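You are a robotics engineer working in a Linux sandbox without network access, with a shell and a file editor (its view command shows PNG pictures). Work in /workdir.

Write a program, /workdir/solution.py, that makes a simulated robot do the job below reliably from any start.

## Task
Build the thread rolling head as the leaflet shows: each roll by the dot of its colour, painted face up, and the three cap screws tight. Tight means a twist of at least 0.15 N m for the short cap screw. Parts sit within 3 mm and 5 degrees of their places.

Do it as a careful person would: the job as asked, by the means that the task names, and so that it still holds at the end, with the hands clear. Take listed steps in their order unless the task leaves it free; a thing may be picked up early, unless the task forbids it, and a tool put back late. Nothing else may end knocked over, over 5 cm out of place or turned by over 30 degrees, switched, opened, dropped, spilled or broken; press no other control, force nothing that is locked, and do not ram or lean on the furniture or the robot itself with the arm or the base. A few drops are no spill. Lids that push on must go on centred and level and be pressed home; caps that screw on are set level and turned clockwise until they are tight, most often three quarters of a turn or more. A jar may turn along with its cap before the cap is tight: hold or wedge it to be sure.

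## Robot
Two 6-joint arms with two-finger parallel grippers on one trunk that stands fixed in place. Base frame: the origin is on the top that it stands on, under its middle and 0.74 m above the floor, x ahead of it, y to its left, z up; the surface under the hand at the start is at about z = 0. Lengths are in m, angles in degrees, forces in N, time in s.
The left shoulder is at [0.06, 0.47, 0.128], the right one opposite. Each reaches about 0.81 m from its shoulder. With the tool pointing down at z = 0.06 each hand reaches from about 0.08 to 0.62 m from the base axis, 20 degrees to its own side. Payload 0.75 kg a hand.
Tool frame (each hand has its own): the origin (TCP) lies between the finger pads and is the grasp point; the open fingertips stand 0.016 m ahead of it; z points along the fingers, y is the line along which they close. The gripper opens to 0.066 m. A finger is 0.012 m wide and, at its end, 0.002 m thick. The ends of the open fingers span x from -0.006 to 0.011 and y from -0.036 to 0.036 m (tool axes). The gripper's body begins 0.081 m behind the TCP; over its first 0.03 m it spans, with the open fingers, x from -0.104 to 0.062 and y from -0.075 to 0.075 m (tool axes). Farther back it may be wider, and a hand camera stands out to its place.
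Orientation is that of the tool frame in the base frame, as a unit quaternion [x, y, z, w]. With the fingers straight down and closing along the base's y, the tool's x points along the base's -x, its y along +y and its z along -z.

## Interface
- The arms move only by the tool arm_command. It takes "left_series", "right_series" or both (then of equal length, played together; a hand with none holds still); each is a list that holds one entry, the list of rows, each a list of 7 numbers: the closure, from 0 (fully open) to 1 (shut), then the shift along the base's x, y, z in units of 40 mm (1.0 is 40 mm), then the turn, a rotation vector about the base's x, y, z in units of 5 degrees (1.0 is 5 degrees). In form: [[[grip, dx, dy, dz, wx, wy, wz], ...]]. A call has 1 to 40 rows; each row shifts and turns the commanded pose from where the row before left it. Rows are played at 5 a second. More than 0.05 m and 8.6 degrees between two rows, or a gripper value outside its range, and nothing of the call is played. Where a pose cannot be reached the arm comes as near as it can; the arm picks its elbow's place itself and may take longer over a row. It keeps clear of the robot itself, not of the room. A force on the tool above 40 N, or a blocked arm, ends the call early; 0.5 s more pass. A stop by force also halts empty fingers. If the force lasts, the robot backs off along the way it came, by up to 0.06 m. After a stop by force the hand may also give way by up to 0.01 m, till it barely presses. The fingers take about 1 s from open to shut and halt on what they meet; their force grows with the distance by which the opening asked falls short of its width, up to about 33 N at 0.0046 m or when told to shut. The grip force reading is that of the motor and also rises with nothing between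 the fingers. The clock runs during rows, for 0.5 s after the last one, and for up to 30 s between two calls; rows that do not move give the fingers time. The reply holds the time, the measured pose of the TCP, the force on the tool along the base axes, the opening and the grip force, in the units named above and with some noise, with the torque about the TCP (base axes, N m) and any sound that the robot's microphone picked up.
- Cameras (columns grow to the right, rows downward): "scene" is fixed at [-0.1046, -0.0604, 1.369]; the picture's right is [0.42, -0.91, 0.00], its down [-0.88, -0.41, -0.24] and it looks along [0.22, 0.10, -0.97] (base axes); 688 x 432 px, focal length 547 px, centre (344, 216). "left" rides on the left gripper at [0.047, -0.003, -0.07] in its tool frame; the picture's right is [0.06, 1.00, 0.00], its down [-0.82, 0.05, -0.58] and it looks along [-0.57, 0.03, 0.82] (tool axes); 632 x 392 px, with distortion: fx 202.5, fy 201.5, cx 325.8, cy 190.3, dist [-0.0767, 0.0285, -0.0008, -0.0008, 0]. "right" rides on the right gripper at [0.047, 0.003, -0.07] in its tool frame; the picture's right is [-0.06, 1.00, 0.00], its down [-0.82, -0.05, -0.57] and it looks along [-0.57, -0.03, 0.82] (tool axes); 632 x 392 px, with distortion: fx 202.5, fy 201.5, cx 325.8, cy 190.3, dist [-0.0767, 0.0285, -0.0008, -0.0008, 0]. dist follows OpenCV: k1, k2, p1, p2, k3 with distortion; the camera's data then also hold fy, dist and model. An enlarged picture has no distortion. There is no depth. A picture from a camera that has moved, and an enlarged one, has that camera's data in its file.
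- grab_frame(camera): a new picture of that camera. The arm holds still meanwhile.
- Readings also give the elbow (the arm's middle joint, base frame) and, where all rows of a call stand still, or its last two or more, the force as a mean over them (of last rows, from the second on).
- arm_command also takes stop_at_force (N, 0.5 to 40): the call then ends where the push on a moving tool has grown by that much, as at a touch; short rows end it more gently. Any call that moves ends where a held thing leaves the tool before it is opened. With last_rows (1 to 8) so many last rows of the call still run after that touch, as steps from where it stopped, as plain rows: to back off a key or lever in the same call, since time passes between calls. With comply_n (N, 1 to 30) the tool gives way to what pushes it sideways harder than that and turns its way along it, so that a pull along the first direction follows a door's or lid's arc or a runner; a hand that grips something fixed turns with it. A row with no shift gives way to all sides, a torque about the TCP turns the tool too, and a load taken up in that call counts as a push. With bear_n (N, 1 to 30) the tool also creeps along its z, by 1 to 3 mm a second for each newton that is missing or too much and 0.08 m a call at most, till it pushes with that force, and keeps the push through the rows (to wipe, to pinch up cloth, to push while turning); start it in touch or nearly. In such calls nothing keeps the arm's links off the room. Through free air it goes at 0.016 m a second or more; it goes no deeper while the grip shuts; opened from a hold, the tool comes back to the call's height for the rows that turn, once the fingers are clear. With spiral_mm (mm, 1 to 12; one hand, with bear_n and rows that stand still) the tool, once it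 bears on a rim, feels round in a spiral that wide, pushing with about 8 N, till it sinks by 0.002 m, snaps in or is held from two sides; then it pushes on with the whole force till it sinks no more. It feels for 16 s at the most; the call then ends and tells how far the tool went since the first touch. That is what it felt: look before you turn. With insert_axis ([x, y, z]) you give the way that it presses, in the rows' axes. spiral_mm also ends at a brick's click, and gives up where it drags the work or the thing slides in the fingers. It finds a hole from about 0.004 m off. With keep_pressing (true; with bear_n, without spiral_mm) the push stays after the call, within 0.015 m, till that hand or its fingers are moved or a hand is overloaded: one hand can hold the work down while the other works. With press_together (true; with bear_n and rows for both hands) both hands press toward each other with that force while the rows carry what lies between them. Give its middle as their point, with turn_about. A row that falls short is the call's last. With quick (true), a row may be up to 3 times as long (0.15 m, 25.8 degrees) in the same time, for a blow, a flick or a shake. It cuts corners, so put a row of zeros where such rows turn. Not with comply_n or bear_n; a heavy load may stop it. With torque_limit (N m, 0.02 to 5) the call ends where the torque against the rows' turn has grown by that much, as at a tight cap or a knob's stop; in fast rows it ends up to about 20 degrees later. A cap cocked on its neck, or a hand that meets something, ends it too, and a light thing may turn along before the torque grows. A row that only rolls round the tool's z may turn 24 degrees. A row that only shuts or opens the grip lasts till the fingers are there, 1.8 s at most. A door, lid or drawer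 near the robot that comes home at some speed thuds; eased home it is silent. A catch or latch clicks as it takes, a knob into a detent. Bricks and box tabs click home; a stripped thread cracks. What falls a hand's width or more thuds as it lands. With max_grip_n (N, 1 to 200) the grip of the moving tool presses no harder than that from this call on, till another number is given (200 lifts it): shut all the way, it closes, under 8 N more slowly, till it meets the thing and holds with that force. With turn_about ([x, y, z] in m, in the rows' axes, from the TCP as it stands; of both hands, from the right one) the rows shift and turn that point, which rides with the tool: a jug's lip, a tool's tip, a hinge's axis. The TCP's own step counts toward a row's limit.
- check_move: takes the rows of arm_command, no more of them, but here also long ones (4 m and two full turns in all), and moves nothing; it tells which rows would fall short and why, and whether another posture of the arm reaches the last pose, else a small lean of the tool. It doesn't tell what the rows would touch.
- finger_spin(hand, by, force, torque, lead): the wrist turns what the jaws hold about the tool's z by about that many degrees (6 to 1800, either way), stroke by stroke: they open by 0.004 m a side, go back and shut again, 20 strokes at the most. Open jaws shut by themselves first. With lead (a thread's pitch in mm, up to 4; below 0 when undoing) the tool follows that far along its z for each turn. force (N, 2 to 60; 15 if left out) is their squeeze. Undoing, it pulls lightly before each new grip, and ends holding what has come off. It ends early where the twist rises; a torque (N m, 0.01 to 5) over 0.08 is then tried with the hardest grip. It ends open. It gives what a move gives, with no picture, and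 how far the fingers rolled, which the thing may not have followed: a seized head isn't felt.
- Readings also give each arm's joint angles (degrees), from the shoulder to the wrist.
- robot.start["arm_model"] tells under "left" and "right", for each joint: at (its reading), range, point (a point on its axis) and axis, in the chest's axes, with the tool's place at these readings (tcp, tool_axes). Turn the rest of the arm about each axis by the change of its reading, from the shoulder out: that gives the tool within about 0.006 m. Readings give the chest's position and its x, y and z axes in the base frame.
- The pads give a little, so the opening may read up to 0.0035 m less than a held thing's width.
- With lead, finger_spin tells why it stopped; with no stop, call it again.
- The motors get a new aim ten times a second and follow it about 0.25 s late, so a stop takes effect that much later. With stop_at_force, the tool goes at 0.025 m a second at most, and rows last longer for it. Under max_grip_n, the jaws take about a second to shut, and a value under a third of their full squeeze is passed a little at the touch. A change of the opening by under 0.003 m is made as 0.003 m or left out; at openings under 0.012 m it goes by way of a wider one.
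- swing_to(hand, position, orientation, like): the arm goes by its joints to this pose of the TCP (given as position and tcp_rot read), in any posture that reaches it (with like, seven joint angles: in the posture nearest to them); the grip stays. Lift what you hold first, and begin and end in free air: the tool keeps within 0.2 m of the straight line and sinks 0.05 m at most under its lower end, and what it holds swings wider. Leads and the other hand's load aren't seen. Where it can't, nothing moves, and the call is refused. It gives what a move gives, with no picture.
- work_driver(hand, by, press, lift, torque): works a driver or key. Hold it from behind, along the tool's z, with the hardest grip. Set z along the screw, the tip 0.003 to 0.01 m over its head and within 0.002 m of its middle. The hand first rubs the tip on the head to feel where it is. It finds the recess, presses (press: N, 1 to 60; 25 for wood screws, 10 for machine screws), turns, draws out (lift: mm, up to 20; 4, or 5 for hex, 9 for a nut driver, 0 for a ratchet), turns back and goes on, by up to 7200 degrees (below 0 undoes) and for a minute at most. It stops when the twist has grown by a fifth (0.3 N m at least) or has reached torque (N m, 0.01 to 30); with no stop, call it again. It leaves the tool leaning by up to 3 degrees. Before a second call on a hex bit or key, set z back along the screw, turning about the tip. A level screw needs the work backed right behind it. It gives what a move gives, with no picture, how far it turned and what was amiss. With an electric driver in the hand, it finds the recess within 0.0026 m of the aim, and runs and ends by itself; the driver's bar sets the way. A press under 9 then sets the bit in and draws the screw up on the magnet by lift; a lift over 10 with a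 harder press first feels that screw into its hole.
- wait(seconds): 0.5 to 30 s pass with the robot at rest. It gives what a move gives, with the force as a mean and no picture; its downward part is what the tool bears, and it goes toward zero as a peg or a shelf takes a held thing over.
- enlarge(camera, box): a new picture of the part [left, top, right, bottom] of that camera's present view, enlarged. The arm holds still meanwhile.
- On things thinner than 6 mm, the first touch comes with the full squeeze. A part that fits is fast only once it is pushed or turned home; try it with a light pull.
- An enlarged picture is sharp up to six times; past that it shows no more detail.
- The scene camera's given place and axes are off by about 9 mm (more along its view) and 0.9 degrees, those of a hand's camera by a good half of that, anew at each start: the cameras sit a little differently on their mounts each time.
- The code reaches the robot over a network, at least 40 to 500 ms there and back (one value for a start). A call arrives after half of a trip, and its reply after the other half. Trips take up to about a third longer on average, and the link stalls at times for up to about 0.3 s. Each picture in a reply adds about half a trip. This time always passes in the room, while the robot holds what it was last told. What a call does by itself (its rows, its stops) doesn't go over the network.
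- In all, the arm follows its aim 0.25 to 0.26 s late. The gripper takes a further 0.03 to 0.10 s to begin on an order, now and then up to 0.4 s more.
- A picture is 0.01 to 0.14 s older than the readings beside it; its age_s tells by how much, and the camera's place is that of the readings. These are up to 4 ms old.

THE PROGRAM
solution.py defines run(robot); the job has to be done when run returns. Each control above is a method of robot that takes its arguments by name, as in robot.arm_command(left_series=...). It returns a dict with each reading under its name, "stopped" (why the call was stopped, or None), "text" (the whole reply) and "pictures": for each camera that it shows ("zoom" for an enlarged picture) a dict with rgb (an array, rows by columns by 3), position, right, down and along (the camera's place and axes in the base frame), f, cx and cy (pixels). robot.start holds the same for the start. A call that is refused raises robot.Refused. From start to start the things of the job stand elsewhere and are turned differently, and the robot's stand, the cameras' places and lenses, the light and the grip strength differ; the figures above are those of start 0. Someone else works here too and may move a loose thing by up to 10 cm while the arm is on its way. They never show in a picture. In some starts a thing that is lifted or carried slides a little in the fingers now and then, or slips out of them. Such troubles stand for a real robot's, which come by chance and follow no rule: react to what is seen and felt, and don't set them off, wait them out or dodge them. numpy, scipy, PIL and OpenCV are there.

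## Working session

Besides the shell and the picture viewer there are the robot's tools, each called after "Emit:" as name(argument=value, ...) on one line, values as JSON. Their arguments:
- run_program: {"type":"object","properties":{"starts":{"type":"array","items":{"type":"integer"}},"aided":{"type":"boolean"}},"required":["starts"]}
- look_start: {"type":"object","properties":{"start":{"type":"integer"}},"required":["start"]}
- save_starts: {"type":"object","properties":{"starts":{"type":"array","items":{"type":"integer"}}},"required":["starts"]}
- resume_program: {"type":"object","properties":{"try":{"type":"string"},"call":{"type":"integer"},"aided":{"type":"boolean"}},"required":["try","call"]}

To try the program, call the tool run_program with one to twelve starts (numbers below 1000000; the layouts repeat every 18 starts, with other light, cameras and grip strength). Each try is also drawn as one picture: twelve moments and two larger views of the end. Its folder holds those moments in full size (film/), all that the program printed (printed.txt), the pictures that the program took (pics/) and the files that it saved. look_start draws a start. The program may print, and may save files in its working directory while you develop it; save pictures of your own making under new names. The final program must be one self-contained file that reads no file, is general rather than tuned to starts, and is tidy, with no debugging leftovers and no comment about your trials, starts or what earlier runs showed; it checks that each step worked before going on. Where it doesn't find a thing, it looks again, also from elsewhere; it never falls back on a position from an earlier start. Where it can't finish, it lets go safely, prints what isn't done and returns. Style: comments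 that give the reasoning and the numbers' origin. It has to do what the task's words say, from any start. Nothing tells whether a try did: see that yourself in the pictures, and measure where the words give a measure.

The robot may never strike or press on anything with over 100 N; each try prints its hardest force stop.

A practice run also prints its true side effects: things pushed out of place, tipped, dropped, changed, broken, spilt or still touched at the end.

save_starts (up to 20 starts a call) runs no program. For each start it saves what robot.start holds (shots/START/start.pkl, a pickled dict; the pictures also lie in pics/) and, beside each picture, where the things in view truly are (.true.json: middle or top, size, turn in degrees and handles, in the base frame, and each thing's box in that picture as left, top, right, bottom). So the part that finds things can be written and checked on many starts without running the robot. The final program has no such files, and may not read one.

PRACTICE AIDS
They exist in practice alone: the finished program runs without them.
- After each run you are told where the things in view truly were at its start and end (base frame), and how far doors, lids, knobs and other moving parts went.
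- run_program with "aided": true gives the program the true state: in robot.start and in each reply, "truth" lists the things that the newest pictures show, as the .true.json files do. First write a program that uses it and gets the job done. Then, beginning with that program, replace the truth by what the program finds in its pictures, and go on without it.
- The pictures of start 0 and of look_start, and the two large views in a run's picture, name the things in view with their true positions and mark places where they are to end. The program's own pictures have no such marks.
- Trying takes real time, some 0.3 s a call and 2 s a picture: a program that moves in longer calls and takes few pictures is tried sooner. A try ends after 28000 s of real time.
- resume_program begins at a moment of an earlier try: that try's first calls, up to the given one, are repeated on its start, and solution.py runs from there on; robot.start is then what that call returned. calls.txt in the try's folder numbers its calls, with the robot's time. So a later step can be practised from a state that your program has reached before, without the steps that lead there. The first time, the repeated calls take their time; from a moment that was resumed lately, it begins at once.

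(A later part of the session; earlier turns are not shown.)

```bash
cd /workdir; cat src/p4*.py src/p5*.py
```

```text
# ---------------------------------------------------------------- finding things in a picture
# Colour patches propose places; a thing counts as found where its outline then fits the edges.

ON_BENCH = (0.02, 0.02, 1.0 * MM, 0.15 * DEG, 0.15 * DEG, 0.3)      # how a resting thing may stray
AT_LEVEL = (0.02, 0.02, 0.15 * MM, 0.1 * DEG, 0.1 * DEG, 0.3)       # one too small to tell its distance
ON_LEDGE = (0.02, 0.02, 0.5 * MM, 2 * DEG, 2 * DEG, 0.3)            # it may dip into a hole there
ANYHOW = (0.02, 0.02, 0.02, 0.1, 0.1, 0.1)


def best_of(things, least_support, least_seen=0.3):
    """The best supported of some fits as a list of one, or an empty list."""
    things = [t for t in things if t.support >= least_support and t.seen >= least_seen]
    return sorted(things, key=lambda t: t.support * t.seen**0.3)[-1:]


def refit(shot, shape, pose, sigma, reach, solids=()):
    """A coarse fit and a fine one after it."""
    coarse = fit(shot, shape, pose, sigma, reach, solids=solids)
    if sigma is not ANYHOW:         # the second fit must not stray from the level any farther
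        coarse.pose.p[2] = pose.p[2]
    return fit(shot, shape, coarse.pose, sigma, 1.5 * MM, solids=solids) if coarse.support > 0.12 else coarse


def find_body(shot, shape, rolls):
    """The body by any two of its coloured marks: the dots, and the rolls that it carries."""
    marks = [[(np.r_[dot, BODY_TOP] * MM, 45, 200)] for dot in DOTS]
    for i in rolls:
        marks[i].append((np.r_[SEATS[i], BODY_TOP + RING_HEIGHT + ROLL_HEIGHT] * MM, 300, 750))
    seen = [[(mark, blob.centre) for mark, least, most in own for blob in shot.blobs(shot.mask(paint), mark[2], least, most)]
            for paint, own in zip(PAINTS, marks)]
    found = []
    for first, second in itertools.combinations(seen, 2):
        for (mark_a, a), (mark_b, b) in itertools.product(first, second):
            model, apart = (mark_b - mark_a)[:2], (b - a)[:2]
            size = length(model) / length(apart)
            if abs(size - 1) > 0.17:
                continue
            R = about(EZ, np.arctan2(*apart[::-1]) - np.arctan2(*model[::-1]))
            middle = (a + b) / 2
            if not shot.arm.calibrated:             # the marks' spacing tells the distance better
                middle = shot.camera.p + (middle - shot.camera.p) * size
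            pose = Pose(middle - R @ (mark_a + mark_b) / 2, R)
            found.append(refit(shot, shape, pose, ON_BENCH if shot.arm.calibrated else ANYHOW, 5 * MM))
    return best_of(found, 0.55)


def find_annuli(shot, shape, paint, area):
    """Rings and upright rolls, by their coloured faces of that area (mm^2)."""
    found = []
    for blob in shot.blobs(shot.mask(paint), shape.height, 0.5 * area, 1.9 * area):
        thing = refit(shot, shape, resting(shape, blob.centre), ON_BENCH, 4 * MM)
        face = thing.pose(rim(shape.width * 0.37, shape.height))
        if shot.share(paint, face) > 0.7:
            found += best_of([thing], 0.52, 0.5)
    return found


def find_plate(shot):
    """The plate by its black boss amid pale metal; its turn is found by trying. It is big enough to
    show its own height and tilt, so it is also found where it has dropped onto something."""
    found = []
    for blob in shot.blobs(shot.mask("black"), 17 * MM, 300, 2200):
        if shot.share("pale", blob.centre * (1, 1, 0) + rim(31 * MM, PLATE_TOP * MM, count=24)) < 0.35:
            continue
        starts = [resting(PLATE, blob.centre, yaw * DEG) for yaw in range(0, 120, 15)]
        fits = best_of([refit(shot, PLATE, pose, ON_BENCH, 6 * MM) for pose in starts], 0.55, 0.45)
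        if not best_of(fits, 0.85):
            raised = shot.on_level(shot.project(blob.centre), 90 * MM) - blob.centre
            free = [refit(shot, PLATE, pose.shifted(up), ANYHOW, 8 * MM) for pose in starts for up in (0 * EZ, raised)]
            fits += [plate for plate in best_of(free, 0.75, 0.45) if plate.centre[2] > 14 * MM]
        found += fits
    return best_of(found, 0.55, 0.45)


def find_lying_screws(shot):
    found = []
    for blob in shot.blobs(shot.mask("black"), 5 * MM, 130, 600):
        if 20 * MM < blob.length < 48 * MM and shot.share("mat", blob.centre + rim(21 * MM, 0, count=24)) > 0.5:
            found += best_of([refit(shot, SCREW, resting(SCREW, blob.centre, blob.yaw + back, SCREW_TILT), AT_LEVEL, 3 * MM)
                              for back in (0, np.pi)], 0.55, 0.7)
    return found


def find_blocks(shot):
    """Both blocks, by their pale tops. The spindle block must show both its ends; the screw block
    one end, and the key's yellow handle over the other."""
    found = []
    # Strips narrower than a spindle are dropped, or they would join a block to what is behind it.
    size = int(12 * MM * shot.f / shot.camera.p[2]) | 1
    pale = cv2.morphologyEx(shot.mask("pale").astype(np.uint8), cv2.MORPH_OPEN, np.ones((size, size)))
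    for blob in shot.blobs(pale, BLOCK_TOP * MM, 2000, 14000):
        if not (blob.length > 0.08 and 0.025 < blob.width < 0.075):
            continue
        fits = []
        for shape, yaw, side in itertools.product((SPINDLE_BLOCK, SCREW_BLOCK), blob.yaw + np.array([0, np.pi]), (0, 12 * MM)):
            along = heading(yaw)
            end = np.percentile((blob.points - blob.centre) @ along, 0.5) + side    # the patch may take in a side
            thing = refit(shot, shape, resting(shape, blob.centre + (end + shape.half) * along, yaw), ON_BENCH, 8 * MM)
            ends = [np.sum(way * thing.proof[:, 0] > shape.half - 0.1 * MM) >= 5 for way in (-1, 1)]
            handle = thing.pose(KEY + np.outer(np.linspace(-0.025, 0.025, 9), EY))
            if ends[0] and (ends[1] if shape is SPINDLE_BLOCK else shot.share("yellow", handle) > 0.5):
                fits.append(thing)
        found += best_of(fits, 0.6, 0.7)
    return found


def find_standing(shot, holder):
    """The spindles or screws that stand in a block's holes."""
    shape = SPINDLE if holder.shape is SPINDLE_BLOCK else SCREW
    fits = [fit(shot, shape, holder.pose * hole, (1 * MM, 1 * MM) + AT_LEVEL[2:], 2.5 * MM, solids=holder.solids)
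            for hole in holder.shape.holes]
    return [thing for thing in fits if thing.support > 0.55 and len(thing.proof) >= 22]


def strange_patches(shot, shape, solids):
    """Patches on the mat, of about a part's size, that the known solids do not account for."""
    size = int(3 * MM * shot.f / shot.camera.p[2]) | 1      # drops slivers beside those solids
    mask = cv2.morphologyEx(shot.mask("not mat", solids).astype(np.uint8), cv2.MORPH_OPEN, np.ones((size, size)))
    area = shape.width * shape.height / MM**2
    blobs = shot.blobs(mask, min(shape.width, shape.height) / 2, 0.15 * area, 9 * area)
    return [blob for blob in blobs if 0 < blob.centre[0] < 0.65 and abs(blob.centre[1]) < 0.58]


def find_lying_spindles(shot, solids, yaw=0.0):
    """The flanks of a lying spindle mirror the mat and show no edges, so its grey back has to do.
    Its ends are alike; the one nearer to yaw is taken for its top."""
    found = []
    for blob in strange_patches(shot, SPINDLE, solids):
        if 50 * MM < blob.length < 72 * MM and blob.width < 16 * MM and shot.share("grey", blob.points) > 0.4:
            pose = resting(SPINDLE, blob.centre, yaw + wrap(2 * (blob.yaw - yaw)) / 2, np.pi / 2)
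            found.append(Thing(SPINDLE, pose, 1.0, shot.sees(pose(SPINDLE.corners), solids).mean(), shot.scale(blob.centre)))
    return found


def find_fallen(shot, shape, solids):
    """A dropped part, however it has come to rest; solids are those of the known things."""
    found = find_lying_spindles(shot, solids) if shape is SPINDLE else []
    for blob in [] if found else strange_patches(shot, shape, solids):
        fits = []
        for pose in upright_at(shape, (0, 0)) + overturned_at(shape, (0, 0)) + lying_at(shape, (0, 0)) * (shape is not SPINDLE):
            place = shot.on_level(shot.project(blob.centre), pose(shape.middle)[2])
            fits.append(refit(shot, shape, pose.shifted(place * (1, 1, 0)), AT_LEVEL, 6 * MM, solids))
        if max(f.support for f in fits) > .45: shot.arm.robot.say('  fallen?', shape.name, blob.centre / MM, blob.area, np.array([f.support * 100 for f in fits]).astype(int), max(fits, key=lambda f: f.support).seen)  #DBG
        found += best_of(fits, 0.62, 0.6)
    return [thing for thing in found if not shape.paint or shot.sees_end(shape, thing.pose)]


def find_perched(shot, shape, ledge, solids):
    """A dropped part on a raised face, given as a grid of points. Colours do not tell it from such
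    a ground, so each way of resting is tried at every point."""
    middle, fits = ledge.mean(0), []
    for pose in upright_at(shape, (0, 0)) + overturned_at(shape, (0, 0)) + lying_at(shape, (0, 0), 10 * DEG):
        outline = shape.outline(pose.shifted(middle).inverse()(shot.camera.p))
        _, normals = trace(shot, pose.shifted(middle), outline)
        places = shot.project(pose(outline[:, 0]) + ledge[:, None])
        scores = votes(shot, places, normals, outline[:, 3], max(1.5, 1.5 * MM * shot.scale(middle)))
        for place in ledge[np.argsort(-scores)[:3]]:
            if min(solid.gap(pose(shape.skin) + place).min() for solid in solids) > -2.5 * MM:
                fits.append(refit(shot, shape, pose.shifted(place), ON_LEDGE, 3 * MM, solids))
                break
    if fits: f = max(fits, key=lambda f: f.support * (f.seen > .5)); shot.arm.robot.say('  perched?', shape.name, f.support, f.seen, f.centre / MM, f.pose.axis)  #DBG
    return [thing for thing in best_of(fits, 0.62, 0.5) if not shape.paint or shot.sees_end(shape, thing.pose)]


def find_leaflet(shots):
    """The leaflet by its front edge: the longest straight line, about across the bench, at which
    the mat turns to paper. It stands behind the parts, more than 0.42 m out."""
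    x, y = np.meshgrid(np.arange(0.42, 0.68, 2 * MM), np.arange(-0.4, 0.6, 5 * MM), indexing="ij")
    grid, edge = np.dstack([x, y, 0 * x]), np.zeros(x.shape, bool)
    for shot in shots:
        colours = shot.sample(shot.project(grid))
        seen = shot.sees(grid.reshape(-1, 3)).reshape(x.shape)
        mat, paper = (is_paint(paint, colours) & seen for paint in ("mat", "pale"))
        edge[4:-4] |= mat[:-8] & paper[5:-3] & ~paper[4:-4] & ~mat[8:]
    points, lines = grid[edge], []
    for yaw in np.arange(-20, 20) * DEG:
        for distance in np.arange(0.40, 0.70, 2 * MM):
            lines.append((np.abs(points @ heading(yaw) - distance) < 4 * MM, yaw, distance))
    on, yaw, distance = max(lines, key=lambda line: line[0].sum())
    if on.sum() < 30:
        return []
    across = np.percentile(points[on] @ heading(yaw + np.pi / 2), (1, 99))
    # Where less than its width was seen, it may stand either way from that.
    return [Thing(LEAFLET, flat(0, 0, 0, yaw) * flat(distance, middle), 1, 1, 1)
            for middle in (across[0] + 0.21, across[1] - 0.21)]


def find_loose(shot):
    """The parts on the bench that a picture shows, but for those that stand in a block."""
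    found = find_annuli(shot, RING, "yellow", 290) + find_plate(shot) + find_lying_screws(shot)
    for shape in ROLLS:
        found += find_annuli(shot, shape, shape.paint, 520)
    return found


# ---------------------------------------------------------------- what is where

FINGER_SKIN = FINGER.skin(5 * MM)
HAND_SKIN = np.vstack([solid.skin(16 * MM) for solid in HAND])
FAR = 30 * MM           # gaps wider than this are all the same
# The leaflet's steps. A seat is known by its key: the part's shape and the spindle's or post's number.
STEPS = [[(shape, i) for i, shape in enumerate(shapes)] for shapes in ([SPINDLE] * 3, [RING] * 3, ROLLS, [PLATE], [SCREW] * 3)]
PARTS = [shape for keys in STEPS for shape, _ in keys]
THE_PLATE = (PLATE, 0)
MIDDLE = (0.30, 0.04)   # of the bench, where both arms reach well
THREAD = 8 * MM         # how far a screw that rests on its thread is above its seat


def hand_points(opening, load=None):
    """Points on the hand and its load in the tool frame, and the gap that each must keep: little
    at the fingertips, which are placed exactly, more where the hand's shape is only roughly known."""
    finger = FINGER_SKIN + opening / 2 * EY
    points = np.vstack([finger, finger * (1, -1, 1), HAND_SKIN] + ([load.pose(load.shape.skin)] if load else []))
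    return points, np.interp(points[:, 2], (-0.08, -0.03, TIP), (8 * MM, 1.5 * MM, 1 * MM))


def seat(shape, i):
    """The pose of a part in the finished head, at the i-th spindle or post, in the body's frame."""
    place, z = {SPINDLE: (SEATS[i], BODY_TOP - JOURNAL), RING: (SEATS[i], BODY_TOP), PLATE: ((0, 0), POST_TOP),
                SCREW: (POSTS[i], POST_TOP + PLATE_TOP - SHANK)}.get(shape, (SEATS[i], BODY_TOP + RING_HEIGHT))
    return Pose(np.r_[place, z] * MM)


def unscrewed(key):
    """The pose of a part that has just been put on: a screw still stands above its seat."""
    return seat(*key).shifted(THREAD * EZ * (key[0] is SCREW))


class Bench:
    """The things on the bench as they were last seen, and the head as far as it is built."""

    def __init__(self, arms):
        self.fixed = [Thing(TRUNK, Pose())] + [Thing(STAND, flat(*arm.shoulder[:2])) for arm in arms]
        self.arms, self.things = arms, [Thing(UNSEEN, Pose())]
        self.head = None
        self.mounted = {}       # (shape, i): the part, in the body's frame

    def all_of(self, shape):
        return [thing for thing in self.things if thing.shape is shape]

    def choices(self, shape):
        """The loose parts of a kind; a lying spindle twice, as either end may be its top. One that
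        has dropped onto the head is in the way of the others, and so the only choice."""
        things = self.all_of(shape)
        things = [t for t in things if length((t.centre - self.head.centre)[:2]) < 57 * MM] or things
        over = Pose(2 * shape.middle, about(EY, np.pi))
        return things + [Thing(shape, t.pose * over) for t in things if shape is SPINDLE and lying(t.pose)]

    def blocks(self):
        return self.all_of(SPINDLE_BLOCK) + self.all_of(SCREW_BLOCK)

    def solids(self, but=None):
        return [solid for thing in self.fixed + self.things + [self.head] if thing is not but for solid in thing.solids]

    def ledges(self):
        """Grids of points on the raised faces on which a dropped part may come to rest."""
        x, y = np.mgrid[-87:88:3, -57:58:3].reshape(2, -1) * MM
        top = POST_TOP + PLATE_TOP if THE_PLATE in self.mounted else BODY_TOP
        for thing, z in [(self.head, top)] + [(block, BLOCK_TOP) for block in self.blocks()]:
            points = thing.pose(np.c_[x, y, np.full(len(x), z * MM)])
            under, over = (np.min([solid.gap(points + up * EZ) for solid in thing.solids], 0) for up in (-MM, 4 * MM))
            yield points[(under < 0) & (over > 3 * MM)]

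    def count(self, shape):
        """How many things of a kind are known: on the bench, on the head or in a hand."""
        known = self.things + list(self.mounted.values()) + [arm.held for arm in self.arms if arm.held]
        return sum(thing.shape is shape for thing in known)

    def missing(self):
        """The kinds of things that must be somewhere but have not all been seen."""
        wanted = PARTS + [SPINDLE_BLOCK, SCREW_BLOCK, LEAFLET]
        return [shape for shape in dict.fromkeys(wanted) if self.count(shape) < wanted.count(shape)]

    def forget(self):
        """Drop the loose parts, which are to be found anew. The blocks and the leaflet stay in the
        way where they were, until they are seen again."""
        self.things = [Thing(t.shape, t.pose) for t in self.things if t.shape in (SPINDLE_BLOCK, SCREW_BLOCK, LEAFLET)]

    def note(self, thing):
        """Take in a sighting; of two sightings of one thing the better stays."""
        single = PARTS.count(thing.shape) < 2
        same = [t for t in self.all_of(thing.shape) if single or length(t.centre - thing.centre) < 12 * MM]
        if all(t.quality < thing.quality for t in same):
            self.things = [t for t in self.things if t not in same] + [thing]

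    def swap(self, old, new=None):
        self.things = [t for t in self.things if length(t.centre - old.centre) > 1 * MM] + ([new] if new else [])

    def step(self):
        """The seats of the leaflet's first step that is not finished, or else of its last."""
        return next((keys for keys in STEPS if any(key not in self.mounted for key in keys)), STEPS[-1])

    def open_seats(self):
        """The seats at which the next part may go on."""
        keys = [key for key in self.step() if key not in self.mounted]
        return [key for key in keys if key[0] is keys[0][0]]

    def height(self, key):
        """How far a part on the head is above its seat."""
        return self.mounted[key].pose.p[2] - seat(*key).p[2]

    def head_shape(self):
        """The body with what it carries. These parts have play, so only its own edges are used."""
        solids = [solid for part in self.mounted.values() for solid in part.solids]
        edges = BODY.top
        for solid in solids:
            edges = edges[solid.gap(edges[:, 0] + 0.5 * MM * EZ) > 0]
        return Shape("head", BODY.solids + solids, [edges], hiding=BODY.hiding + solids)

    def mount(self, key, pose=None):
        """Count a part as on the head, at a pose in the body's frame; with none, as not on it."""
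        self.mounted.pop(key, None)
        if pose:
            self.mounted[key] = Thing(key[0], pose)
        self.head = Thing(self.head_shape(), self.head.pose)

    def solids_near(self, thing):
        """What might hide pieces of a thing."""
        others = [t for t in self.things + [self.head] if t and t is not thing and t.shape.name != "unseen"]
        return [solid for t in others if 2 * MM < length(t.centre - thing.centre) < 0.16 for solid in t.solids]

    def free_places(self, shape, but=None):
        """Places on the bench with room for a part and the fingers, the most central first."""
        spots = np.array([(x, y, 5 * MM) for x in np.arange(0.18, 0.45, 0.02) for y in np.arange(-0.2, 0.42, 0.02)])
        others = [t for t in self.fixed + self.things + [self.head] if t is not but]
        room = np.min([solid.gap(spots) for t in others for solid in t.obstacles], 0)
        spots = spots[room > length((shape.corners - shape.middle)).max() + 25 * MM]
        return sorted(spots, key=lambda spot: length(spot[:2] - MIDDLE))

    def room(self, p, R, hand, but=None):
        """For tool poses (n, 3) and (n, 3, 3): how much farther than it must the hand stays from
        the bench and from all the things but one."""
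        points, reserve = hand
        at = (points @ np.swapaxes(R, 1, 2) + p[:, None]).reshape(-1, 3)
        gaps = np.minimum(at[:, 2], FAR)
        for thing in self.fixed + self.things + [self.head]:
            if thing is None or thing is but:
                continue
            low, high = thing.corners.min(0) - FAR, thing.corners.max(0) + FAR
            near = np.flatnonzero((at[:, 2] < high[2]) & (at[:, 0] > low[0]) & (at[:, 0] < high[0])
                                  & (at[:, 1] > low[1]) & (at[:, 1] < high[1]))
            for solid in thing.obstacles if len(near) else ():
                gaps[near] = np.minimum(gaps[near], solid.gap(at[near]))
        return (gaps.reshape(len(p), len(points)) - reserve).min(1, initial=FAR)
```

```bash
cd /workdir; cat src/p6*.py src/p7*.py
```

```text
# ---------------------------------------------------------------- choosing poses and ways

RISE = 65 * MM                  # the hand comes and goes straight up and down by at least this
TO_TAKE, TO_LET_GO = 10 * MM, 6 * MM        # how much wider than a part the fingers open
CLEAR = 12 * MM                 # kept from everything in fast moves, which cut corners
LOOK = unit([-0.15, 0, 1])      # the middle of what the camera sees past the fingers, in the tool frame
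SPINS = np.arange(24) * 15 * DEG
FORK = 5 * MM                   # fingers this far apart push a round part without its slipping aside
PUSH = 45 * MM


def costs(bench, arm, p, R, hand, but=None):
    """What speaks against each of the tool poses for taking or leaving a part; inf: impossible."""
    q = arm.solve(p, R, SPARE)
    lean = angle_between(R[:, :, 2], -EZ)
    fine = ~np.isnan(q[:, 0] + arm.solve(p + RISE * EZ, R, SPARE / 2)[:, 0]) & (lean < 62 * DEG)
    cost = np.full(len(p), np.inf)
    q, room = q[fine], bench.room(p[fine], R[fine], hand, but)
    cost[fine] = ((lean[fine] / (25 * DEG))**2 + 4 * np.maximum(1 - room / (3.5 * MM), 0) + np.where(room < 0, np.inf, 0)
                  + np.maximum(1 - room / (15 * MM), 0) + (q[:, 3] / (70 * DEG))**2 + (q[:, 5] / (140 * DEG))**4
                  + np.maximum(1 - q[:, 4] / (35 * DEG), 0) * 8 + (np.maximum(70 * DEG - q[:, 2], 0) / (12 * DEG))**2
                  + (np.maximum(q[:, 2] - 140 * DEG, 0) / (6 * DEG))**2
                  + sum(12 * np.exp(-(length(q - bad) / (15 * DEG))**2) for bad in arm.shunned))
    return cost


def lowest(p, R, opening):
    """The height of the fingers' lowest corner, for tool poses (n, 3) and (n, 3, 3)."""
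    return p[:, 2] + (np.vstack([finger.corners for finger in fingers(opening)]) @ R[:, 2].T).min(0)


def grasps(bench, arm, thing):
    """The ways to take a part, the best first: each its cost, its kind and the tool's pose in the
    part's frame. Ways of one kind differ only by a turn under which the part looks the same."""
    shape, pose = thing.shape, thing.pose
    spin, lean = (x.ravel() for x in np.meshgrid(SPINS, np.arange(-24, 24) * 7.5 * DEG))
    kinds = np.arange(len(spin)) // 24 * 24 + (np.arange(len(spin)) % 8 if shape is PLATE else 0)
    if lying(pose):
        spin = spin + np.arctan2(pose.R[2, 1], pose.R[2, 0])
    R = pose.R @ pointing(spin, lean)
    # The fingers close level, or at a pinch one step of 15 degrees off that.
    fine = (np.abs(R[:, 2, 1]) < 0.27) & (R[:, 2, 2] < -0.45)
    R, kinds = R[fine], kinds[fine]
    p = pose(shape.grip) - R @ PINCH
    # A low part is taken a little higher if a corner of the fingertips would touch its ground.
    p[:, 2] += np.clip(thing.corners[:, 2].min() + 2 * MM - lowest(p, R, shape.width + TO_TAKE), 0, 2.5 * MM)
    cost = costs(bench, arm, p, R, hand_points(shape.width + TO_TAKE)) + 8 * (np.abs(R[:, 2, 1]) > 0.13)
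    return [(cost[k], kinds[k], pose.inverse() * Pose(p[k], R[k])) for k in np.argsort(cost) if cost[k] < np.inf]


def placing(bench, arm, shape, hold, target, but=None, graze=0.0):
    """The best way to leave a part, held so, at a target: its cost and the part's pose there.
    graze is how much nearer to things the hand may come than is planned for otherwise."""
    poses = [target * flat(0, 0, 0, spin) for spin in (THIRDS if shape is PLATE else SPINS)]
    if lying(target):
        drop = [abs((pose * hold).R[2, 1]) for pose in poses]
        poses = [pose for pose, d in zip(poses, drop) if d < min(drop) + 0.05]
    tools = [pose * hold for pose in poses]
    points, reserve = hand_points(shape.width + TO_LET_GO)
    cost = costs(bench, arm, np.array([t.p for t in tools]), np.array([t.R for t in tools]),
                 (points, reserve - graze), but)
    return cost.min(), poses[np.argmin(cost)]


def transfer(bench, arm, thing, target, ways=None):
    """The best hold with which an arm can both take a part and leave it at a target: its cost and
    the tool's pose in the part's frame."""
    best, tried = (np.inf, None), set()
    for cost, kind, hold in grasps(bench, arm, thing) if ways is None else ways:
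        if cost >= best[0]:
            break
        if kind not in tried:
            tried.add(kind)
            best = min(best, (cost + placing(bench, arm, thing.shape, hold, target, thing)[0], hold), key=lambda b: b[0])
    return best


def pushes(bench, arm, thing):
    """Ways to push a loose part toward more room and the middle of the bench: each its cost, the
    tool's pose just behind the part, and the shift."""
    others, floor = bench.solids(thing), thing.corners[:, 2].min()
    others = [solid for solid in others if solid.corners[:, 2].max() > floor + 5 * MM]
    skin, hand = thing.pose(thing.shape.skin), [x[::2] for x in hand_points(FORK)]
    yaw, way, tilt = (x.ravel() for x in np.meshgrid(SPINS[::2], SPINS[::3], np.array([0, 15, 30]) * DEG))
    R = (turn(heading(way) * tilt[:, None]) @ pointing(yaw))[(tilt > 0) | (way == 0)]

    def room(shift):
        return min(solid.gap(skin + shift).min() for solid in others)

    for ahead in heading(SPINS):
        if min(room(share * PUSH * ahead) for share in (0.25, 0.5, 1)) < np.clip(room(0) - MM, -2 * MM, 3 * MM):
            continue
        along, aside = ((skin - thing.centre) @ v for v in (ahead, np.cross(EZ, ahead)))
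        p = thing.centre + (along[np.abs(aside) < 10 * MM].min() - 9 * MM) * ahead - R @ (PINCH[0], 0, TIP)
        p[:, 2] += floor + 2.5 * MM - lowest(p, R, FORK)
        cost = costs(bench, arm, p, R, hand)
        for share in (0.5, 1):
            fine = cost < np.inf
            cost[fine] += costs(bench, arm, p[fine] + share * PUSH * ahead, R[fine], hand, thing)
        cost = (cost / 10 + np.abs(R[:, :, 1] @ ahead) - min(room(PUSH * ahead), 40 * MM) / (10 * MM)
                + length((thing.centre + PUSH * ahead)[:2] - MIDDLE) / (40 * MM))
        yield cost.min(), Pose(p[np.argmin(cost)], R[np.argmin(cost)]), PUSH * ahead


def route(bench, arm, goal):
    """Rows to the pose goal: straight up as far as needed, across, and straight down."""
    hand, here = hand_points(arm.opening, arm.held), arm.pose
    step = (25 if arm.held else 35) * MM

    def raised(pose, level):
        higher = [pose.shifted(up * EZ) for up in np.arange(max(level - pose.p[2], 0), 0, -0.01)]
        return next((x for x in higher if arm.reaches(x)), pose)

    if not arm.reaches(goal):
        raise Trouble("a pose is out of reach")
    for detour, level in itertools.product((False, True), (0, 0.06, 0.09, 0.12, 0.15, 0.18, 0.22, 0.26, 0.32)):
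        start, end = raised(here, level), raised(goal, level)
        stops = [arm.q if start is here else arm.solve(start.p, start.R), arm.solve(end.p, end.R)]
        if detour:                  # by way of a pose over the middle of the bench
            stops.insert(1, arm.solve(np.array([0.28, arm.shoulder[1] / 2, 0.28]), pointing(0)))
        legs = list(zip(stops, stops[1:]))
        checked = np.array([stops[0]] + [q for a, b in legs for q in arm.between(a, b, 15 * MM)])
        if bench.room(*arm.tools(checked), hand).min() < CLEAR:
            continue
        try:
            return ((arm.line(start, step) if start is not here else []) + [q for a, b in legs for q in arm.between(a, b, step)]
                    + (arm.line(goal, 20 * MM, end) if end is not goal else []))
        except Trouble:
            continue
    raise Trouble("there is no free way")


def views(bench, arm, point, distances, tilts, asides=(0,)):
    """Readings at which the camera sees a point from these distances and tilts (degrees), that far
    aside in its picture, with the hand well clear; and each one's distance and tilt."""
    yaw, way, tilt, aside, far = (x.ravel() for x in np.meshgrid(
        np.arange(12) * 30 * DEG, np.arange(8) * 45 * DEG, np.multiply(tilts, DEG), np.multiply(asides, DEG), distances))
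    R = turn(heading(way) * tilt[:, None]) @ pointing(yaw, np.arcsin(LOOK[0]))
    p = point - far[:, None] * (R @ about(EX, aside) @ LOOK) - R @ arm.mount.p
    q = arm.solve(p, R, SPARE)
    fine = (np.abs(q[:, 3]) < 75 * DEG) & (q[:, 4] > 25 * DEG) & (np.abs(q[:, 5]) < 140 * DEG) & ((tilt > 0) | (way == 0))
    fine &= (q[:, 1] > -35 * DEG) & (length((p - arm.shoulder)[:, :2]) > 0.16)      # else it folds onto itself
    for bad in arm.shunned:
        fine &= length(q - bad) > 15 * DEG
    fine[fine] = bench.room(p[fine], R[fine], [x[::4] for x in hand_points(FULL_OPENING, arm.held)]) > 1.7 * CLEAR
    return q[fine], far[fine], tilt[fine]


def varied_views(bench, arm, point, count=8):
    """Views for the calibration: each as unlike the others as can be in its joint angles, and near."""
    q, far, _ = views(bench, arm, point, (0.17, 0.24, 0.32, 0.42), (12, 27, 42))
    if len(q) < 10 * count:         # the point is far from this arm
        q, far, _ = views(bench, arm, point, (0.24, 0.32, 0.42, 0.52), (0, 14, 28, 42), (-30, -15, 0, 15, 30))
    if len(q) < count:
        raise Trouble(f"the {arm.name} camera cannot look at the body")
    scaled, chosen = q * (1, 1, 1, 1, 1, 0.5), [np.argmin(far)]
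    while len(chosen) < count:
        chosen.append(np.argmax(length(scaled[:, None] - scaled[chosen]).min(1) / far**0.7))
    return [arm.true(x) for x in sorted(q[chosen], key=lambda x: x[5])]


def vantage(bench, arm, near):
    """A pose like near, but shifted so that the camera sees enough of the head past the load, and
    the load against the mat rather than against the head."""
    ahead = unit(near.R[:, 0] * (1, 1, 0))
    shifts = [x * ahead + y * np.cross(EZ, ahead) + z * EZ for x, y, z in
              itertools.product((0, -0.03, -0.06, 0.04), (0, -0.05, 0.05, -0.08, 0.08, -0.12, 0.12), (0, 0.04, 0.09))]
    poses = [near.shifted(d) for d in shifts if arm.reaches(near.shifted(d))] or [near]
    room = bench.room(np.array([x.p for x in poses]), np.array([x.R for x in poses]), hand_points(arm.opening, arm.held))
    backdrop = drum(57, 0, 80).at(bench.head.pose)

    def merit(pose):
        view = View(arm, pose)
        beyond = view.on_level(view.project(pose(arm.held.pose(arm.held.shape.corners))), 0)
        return (min(view.visible(bench.head.shape, bench.head.pose)[1], 0.3) - length(pose.p - near.p)
                - 0.3 * backdrop.hides(view.camera.p, beyond).mean())

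    return max([near] + [pose for pose, free in zip(poses, room) if free > CLEAR], key=merit)


# ---------------------------------------------------------------- moving and looking

# The picture above the open fingers, in zooms that overlap by a block's length.
ZOOMS = [[left, 0, left + 340, 211] for left in (10, 150, 290)]


class Looking:
    """Both arms at the bench: how they get about, calibrate themselves and find the things."""

    def __init__(self, robot):
        self.robot = robot
        self.left, self.right = self.arms = Arm(robot, "left"), Arm(robot, "right")
        self.bench = Bench(self.arms)
        self.parked = set()

    def go(self, arm, goal):
        """Bring a hand to a pose, with the other one out of the way. Empty fingers end as wide
        open as there is room for, since they then hide the least."""
        for other in self.arms:
            if other is not arm:
                self.park(other)
        self.parked.discard(arm)
        wide = arm.opening if arm.held else max(
            (FULL_OPENING, 50 * MM, 35 * MM, 20 * MM),
            key=lambda opening: min(self.bench.room(goal.p[None], goal.R[None], hand_points(opening))[0], 5 * MM))
        if wide < arm.opening - 3 * MM:
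            arm.set_opening(wide)
        arm.play(route(self.bench, arm, goal))
        if wide > arm.opening + 3 * MM:
            arm.set_opening(wide)

    def park(self, arm):
        if arm not in self.parked:
            arm.play(route(self.bench, arm, Pose((0.28, 1.05 * arm.shoulder[1], 0.27), pointing(0))))
            self.parked.add(arm)

    def gets_to(self, arm, view):
        """Go to a pose to look from; one that cannot be had is done without."""
        try:
            self.go(arm, view)
        except Trouble:
            return False
        return True

    def pictures_from(self, arm, pose):
        return [arm.shoot(box) for box in ZOOMS] if self.gets_to(arm, pose) else []

    def sweep(self, arm):
        """Pictures of the arm's side of the bench, in three strips that overlap."""
        y = 0.28 if arm is self.left else -0.17
        return [shot for x, lean in ((0.38, 12), (0.30, -2), (0.20, -7))
                for shot in self.pictures_from(arm, Pose((x, y, 0.33), pointing(0, lean * DEG)))]

    def closer_pictures(self):
        """Pictures of the bench piece by piece, from other sides than the sweep's."""
        for arm, ys in ((self.left, (0.08, 0.28, 0.48)), (self.right, (-0.02, -0.22, -0.42))):
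            for y, x in itertools.product(ys, (0.46, 0.29, 0.12)):
                q, far, tilt = views(self.bench, arm, np.array([x, y, 0]), (0.33, 0.42), (0, 12, 27))
                if len(q):
                    turned = np.abs(arm.tools(q)[1][:, 0, 0])
                    best = np.argmin(tilt + far + 0.3 * turned + 0.05 * length(q - arm.q))
                    yield self.pictures_from(arm, arm.true(q[best]))

    def close_ups(self, point, radius, count=3):
        """Close pictures of a place, each from another side. The arms move on only when the next
        one is asked for."""
        options = [(arm, arm.true(q), far / 0.2 + length(q - arm.q) / 5 + bool(arm.held)) for arm in self.arms
                   for q, far, _ in zip(*views(self.bench, arm, point, (0.19, 0.25, 0.33), (15, 30, 42)))]
        sides = np.array([(tool * arm.mount).p - point for arm, tool, _ in options])
        novelty = np.full(len(options), 70 * DEG)
        for _ in range(count if options else 0):
            best = np.argmin([cost + (arm in self.parked) for arm, _, cost in options] - 3 * novelty)
            novelty = np.minimum(novelty, angle_between(sides, sides[best]))
            arm, tool, _ = options[best]
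            if self.gets_to(arm, tool):
                yield arm.shoot_at(point, radius)

    def find_head(self, shots):
        """The best sighting of the head in the pictures, and the picture that gave it."""
        bench, shape = self.bench, self.bench.head_shape()
        rolls = [i for i, roll in enumerate(ROLLS) if (roll, i) in bench.mounted]
        found = []
        for shot in shots:
            unmoved = bench.head and best_of([fit(shot, shape, bench.head.pose, ON_BENCH, 3 * MM, 8 * MM)], 0.75, 0.25)
            found += [(head, shot) for head in unmoved or find_body(shot, shape, rolls)]
        return max(found, key=lambda pair: pair[0].quality, default=(None, None))

    def calibrate(self, arm, place):
        """Calibrate an arm on views of the body; returns the body's pose in the arm's own frame."""
        seen = []
        for pose in varied_views(self.bench, arm, place):
            if self.gets_to(arm, pose):
                head, shot = self.find_head([arm.shoot_at(place, 85 * MM)])
                if head:
                    seen.append((shot.q, shot.camera.inverse() * head.pose))
        if len(seen) >= 6:
            body, misfit = arm.calibrate(seen)
            self.robot.say('calibrated', arm.name, len(seen), misfit, arm.offset / DEG)  #DBG
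            if misfit < 2:
                return body
        raise Trouble(f"the {arm.name} arm's views of the body do not agree")

    def get_bearings(self):
        """Calibrate both arms; returns the sweeps that were taken for it."""
        for arm in self.arms:
            arm.offset, arm.base, arm.mount = np.zeros(6), Pose(), arm.read_mount
        shots = self.sweep(self.left)
        for pictures in itertools.chain([shots], self.closer_pictures()):
            head, first = self.find_head(pictures)
            if head:
                break
        else:
            raise Trouble("the body is nowhere to be seen")
        shots += self.sweep(self.right)
        self.robot.tag = 'cal'  #DBG
        for_right, for_left = (self.calibrate(arm, head.centre) for arm in (self.right, self.left))
        # From here on the body stands level on z = 0, where the left arm sees it.
        body = flat(*for_left.p[:2], 0, for_left.yaw)
        self.left.base, self.right.base = body * for_left.inverse(), body * for_right.inverse()
        # That holds for both arms only if it has stayed put since its first picture.
        then = first.arm.true(first.q) * first.arm.mount * first.camera.inverse() * head.pose
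        self.robot.say('body', body.p / MM, body.yaw / DEG, 'then', (then.p - body.p) / MM, wrap(then.yaw - body.yaw) / DEG, 'right base', (self.right.base(body.p) - body.p) / MM, rotvec(self.right.base.R) / DEG)  #DBG
        if length((then.p - body.p)[:2]) > 6 * MM or abs(wrap(then.yaw - body.yaw)) > 2.5 * DEG:
            raise Trouble("the body was moved during the calibration")
        self.bench.head = Thing(head.shape, body)
        for arm in self.arms:
            arm.calibrated = True
            self.robot.note('cal', arm.name, offset=arm.offset, mount=arm.mount, base=arm.base)  #DBG
        for shot in shots:
            shot.locate(shot.arm.true(shot.q))
        return shots

    def survey(self):
        """Find the head and the loose things anew; returns the pictures."""
        self.robot.tag = 'survey'  #DBG
        bench = self.bench
        shots = self.sweep(self.left) + self.sweep(self.right) if self.left.calibrated else self.get_bearings()
        self.robot.tag = 'survey'  #DBG
        for pictures in itertools.chain([shots], self.closer_pictures()):
            head, _ = self.find_head(pictures)
            if head:
                break
        else:
            raise Trouble("the head is nowhere to be seen")
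        bench.head = Thing(head.shape, levelled(head.pose, BODY_TOP * MM))
        bench.forget()
        self.take_in(shots)
        self.robot.say('survey: missing', [s.name for s in bench.missing()], 'head', bench.head.pose.p / MM, head.support, ' '.join(f'{t.shape.name}({t.centre[0]*1e3:.0f},{t.centre[1]*1e3:.0f})' for t in bench.things))  #DBG
        return shots

    def take_in(self, shots):
        """Note the things in some pictures. What is seen on the head, a block or the leaflet does
        not lie on the bench, so these come first."""
        bench = self.bench
        bench.things += [] if bench.all_of(LEAFLET) else find_leaflet(shots)

        def note(find, screens):
            for shot in shots:
                for thing in find(shot):
                    if shot.sees(thing.centre[None], [solid for screen in screens for solid in screen.solids])[0]:
                        bench.note(thing)

        screens = bench.all_of(LEAFLET)[:1] + [bench.head]
        note(find_blocks, screens)
        note(find_loose, screens + bench.blocks())
        note(lambda shot: [thing for block in bench.blocks() for thing in find_standing(shot, block)], [])
```

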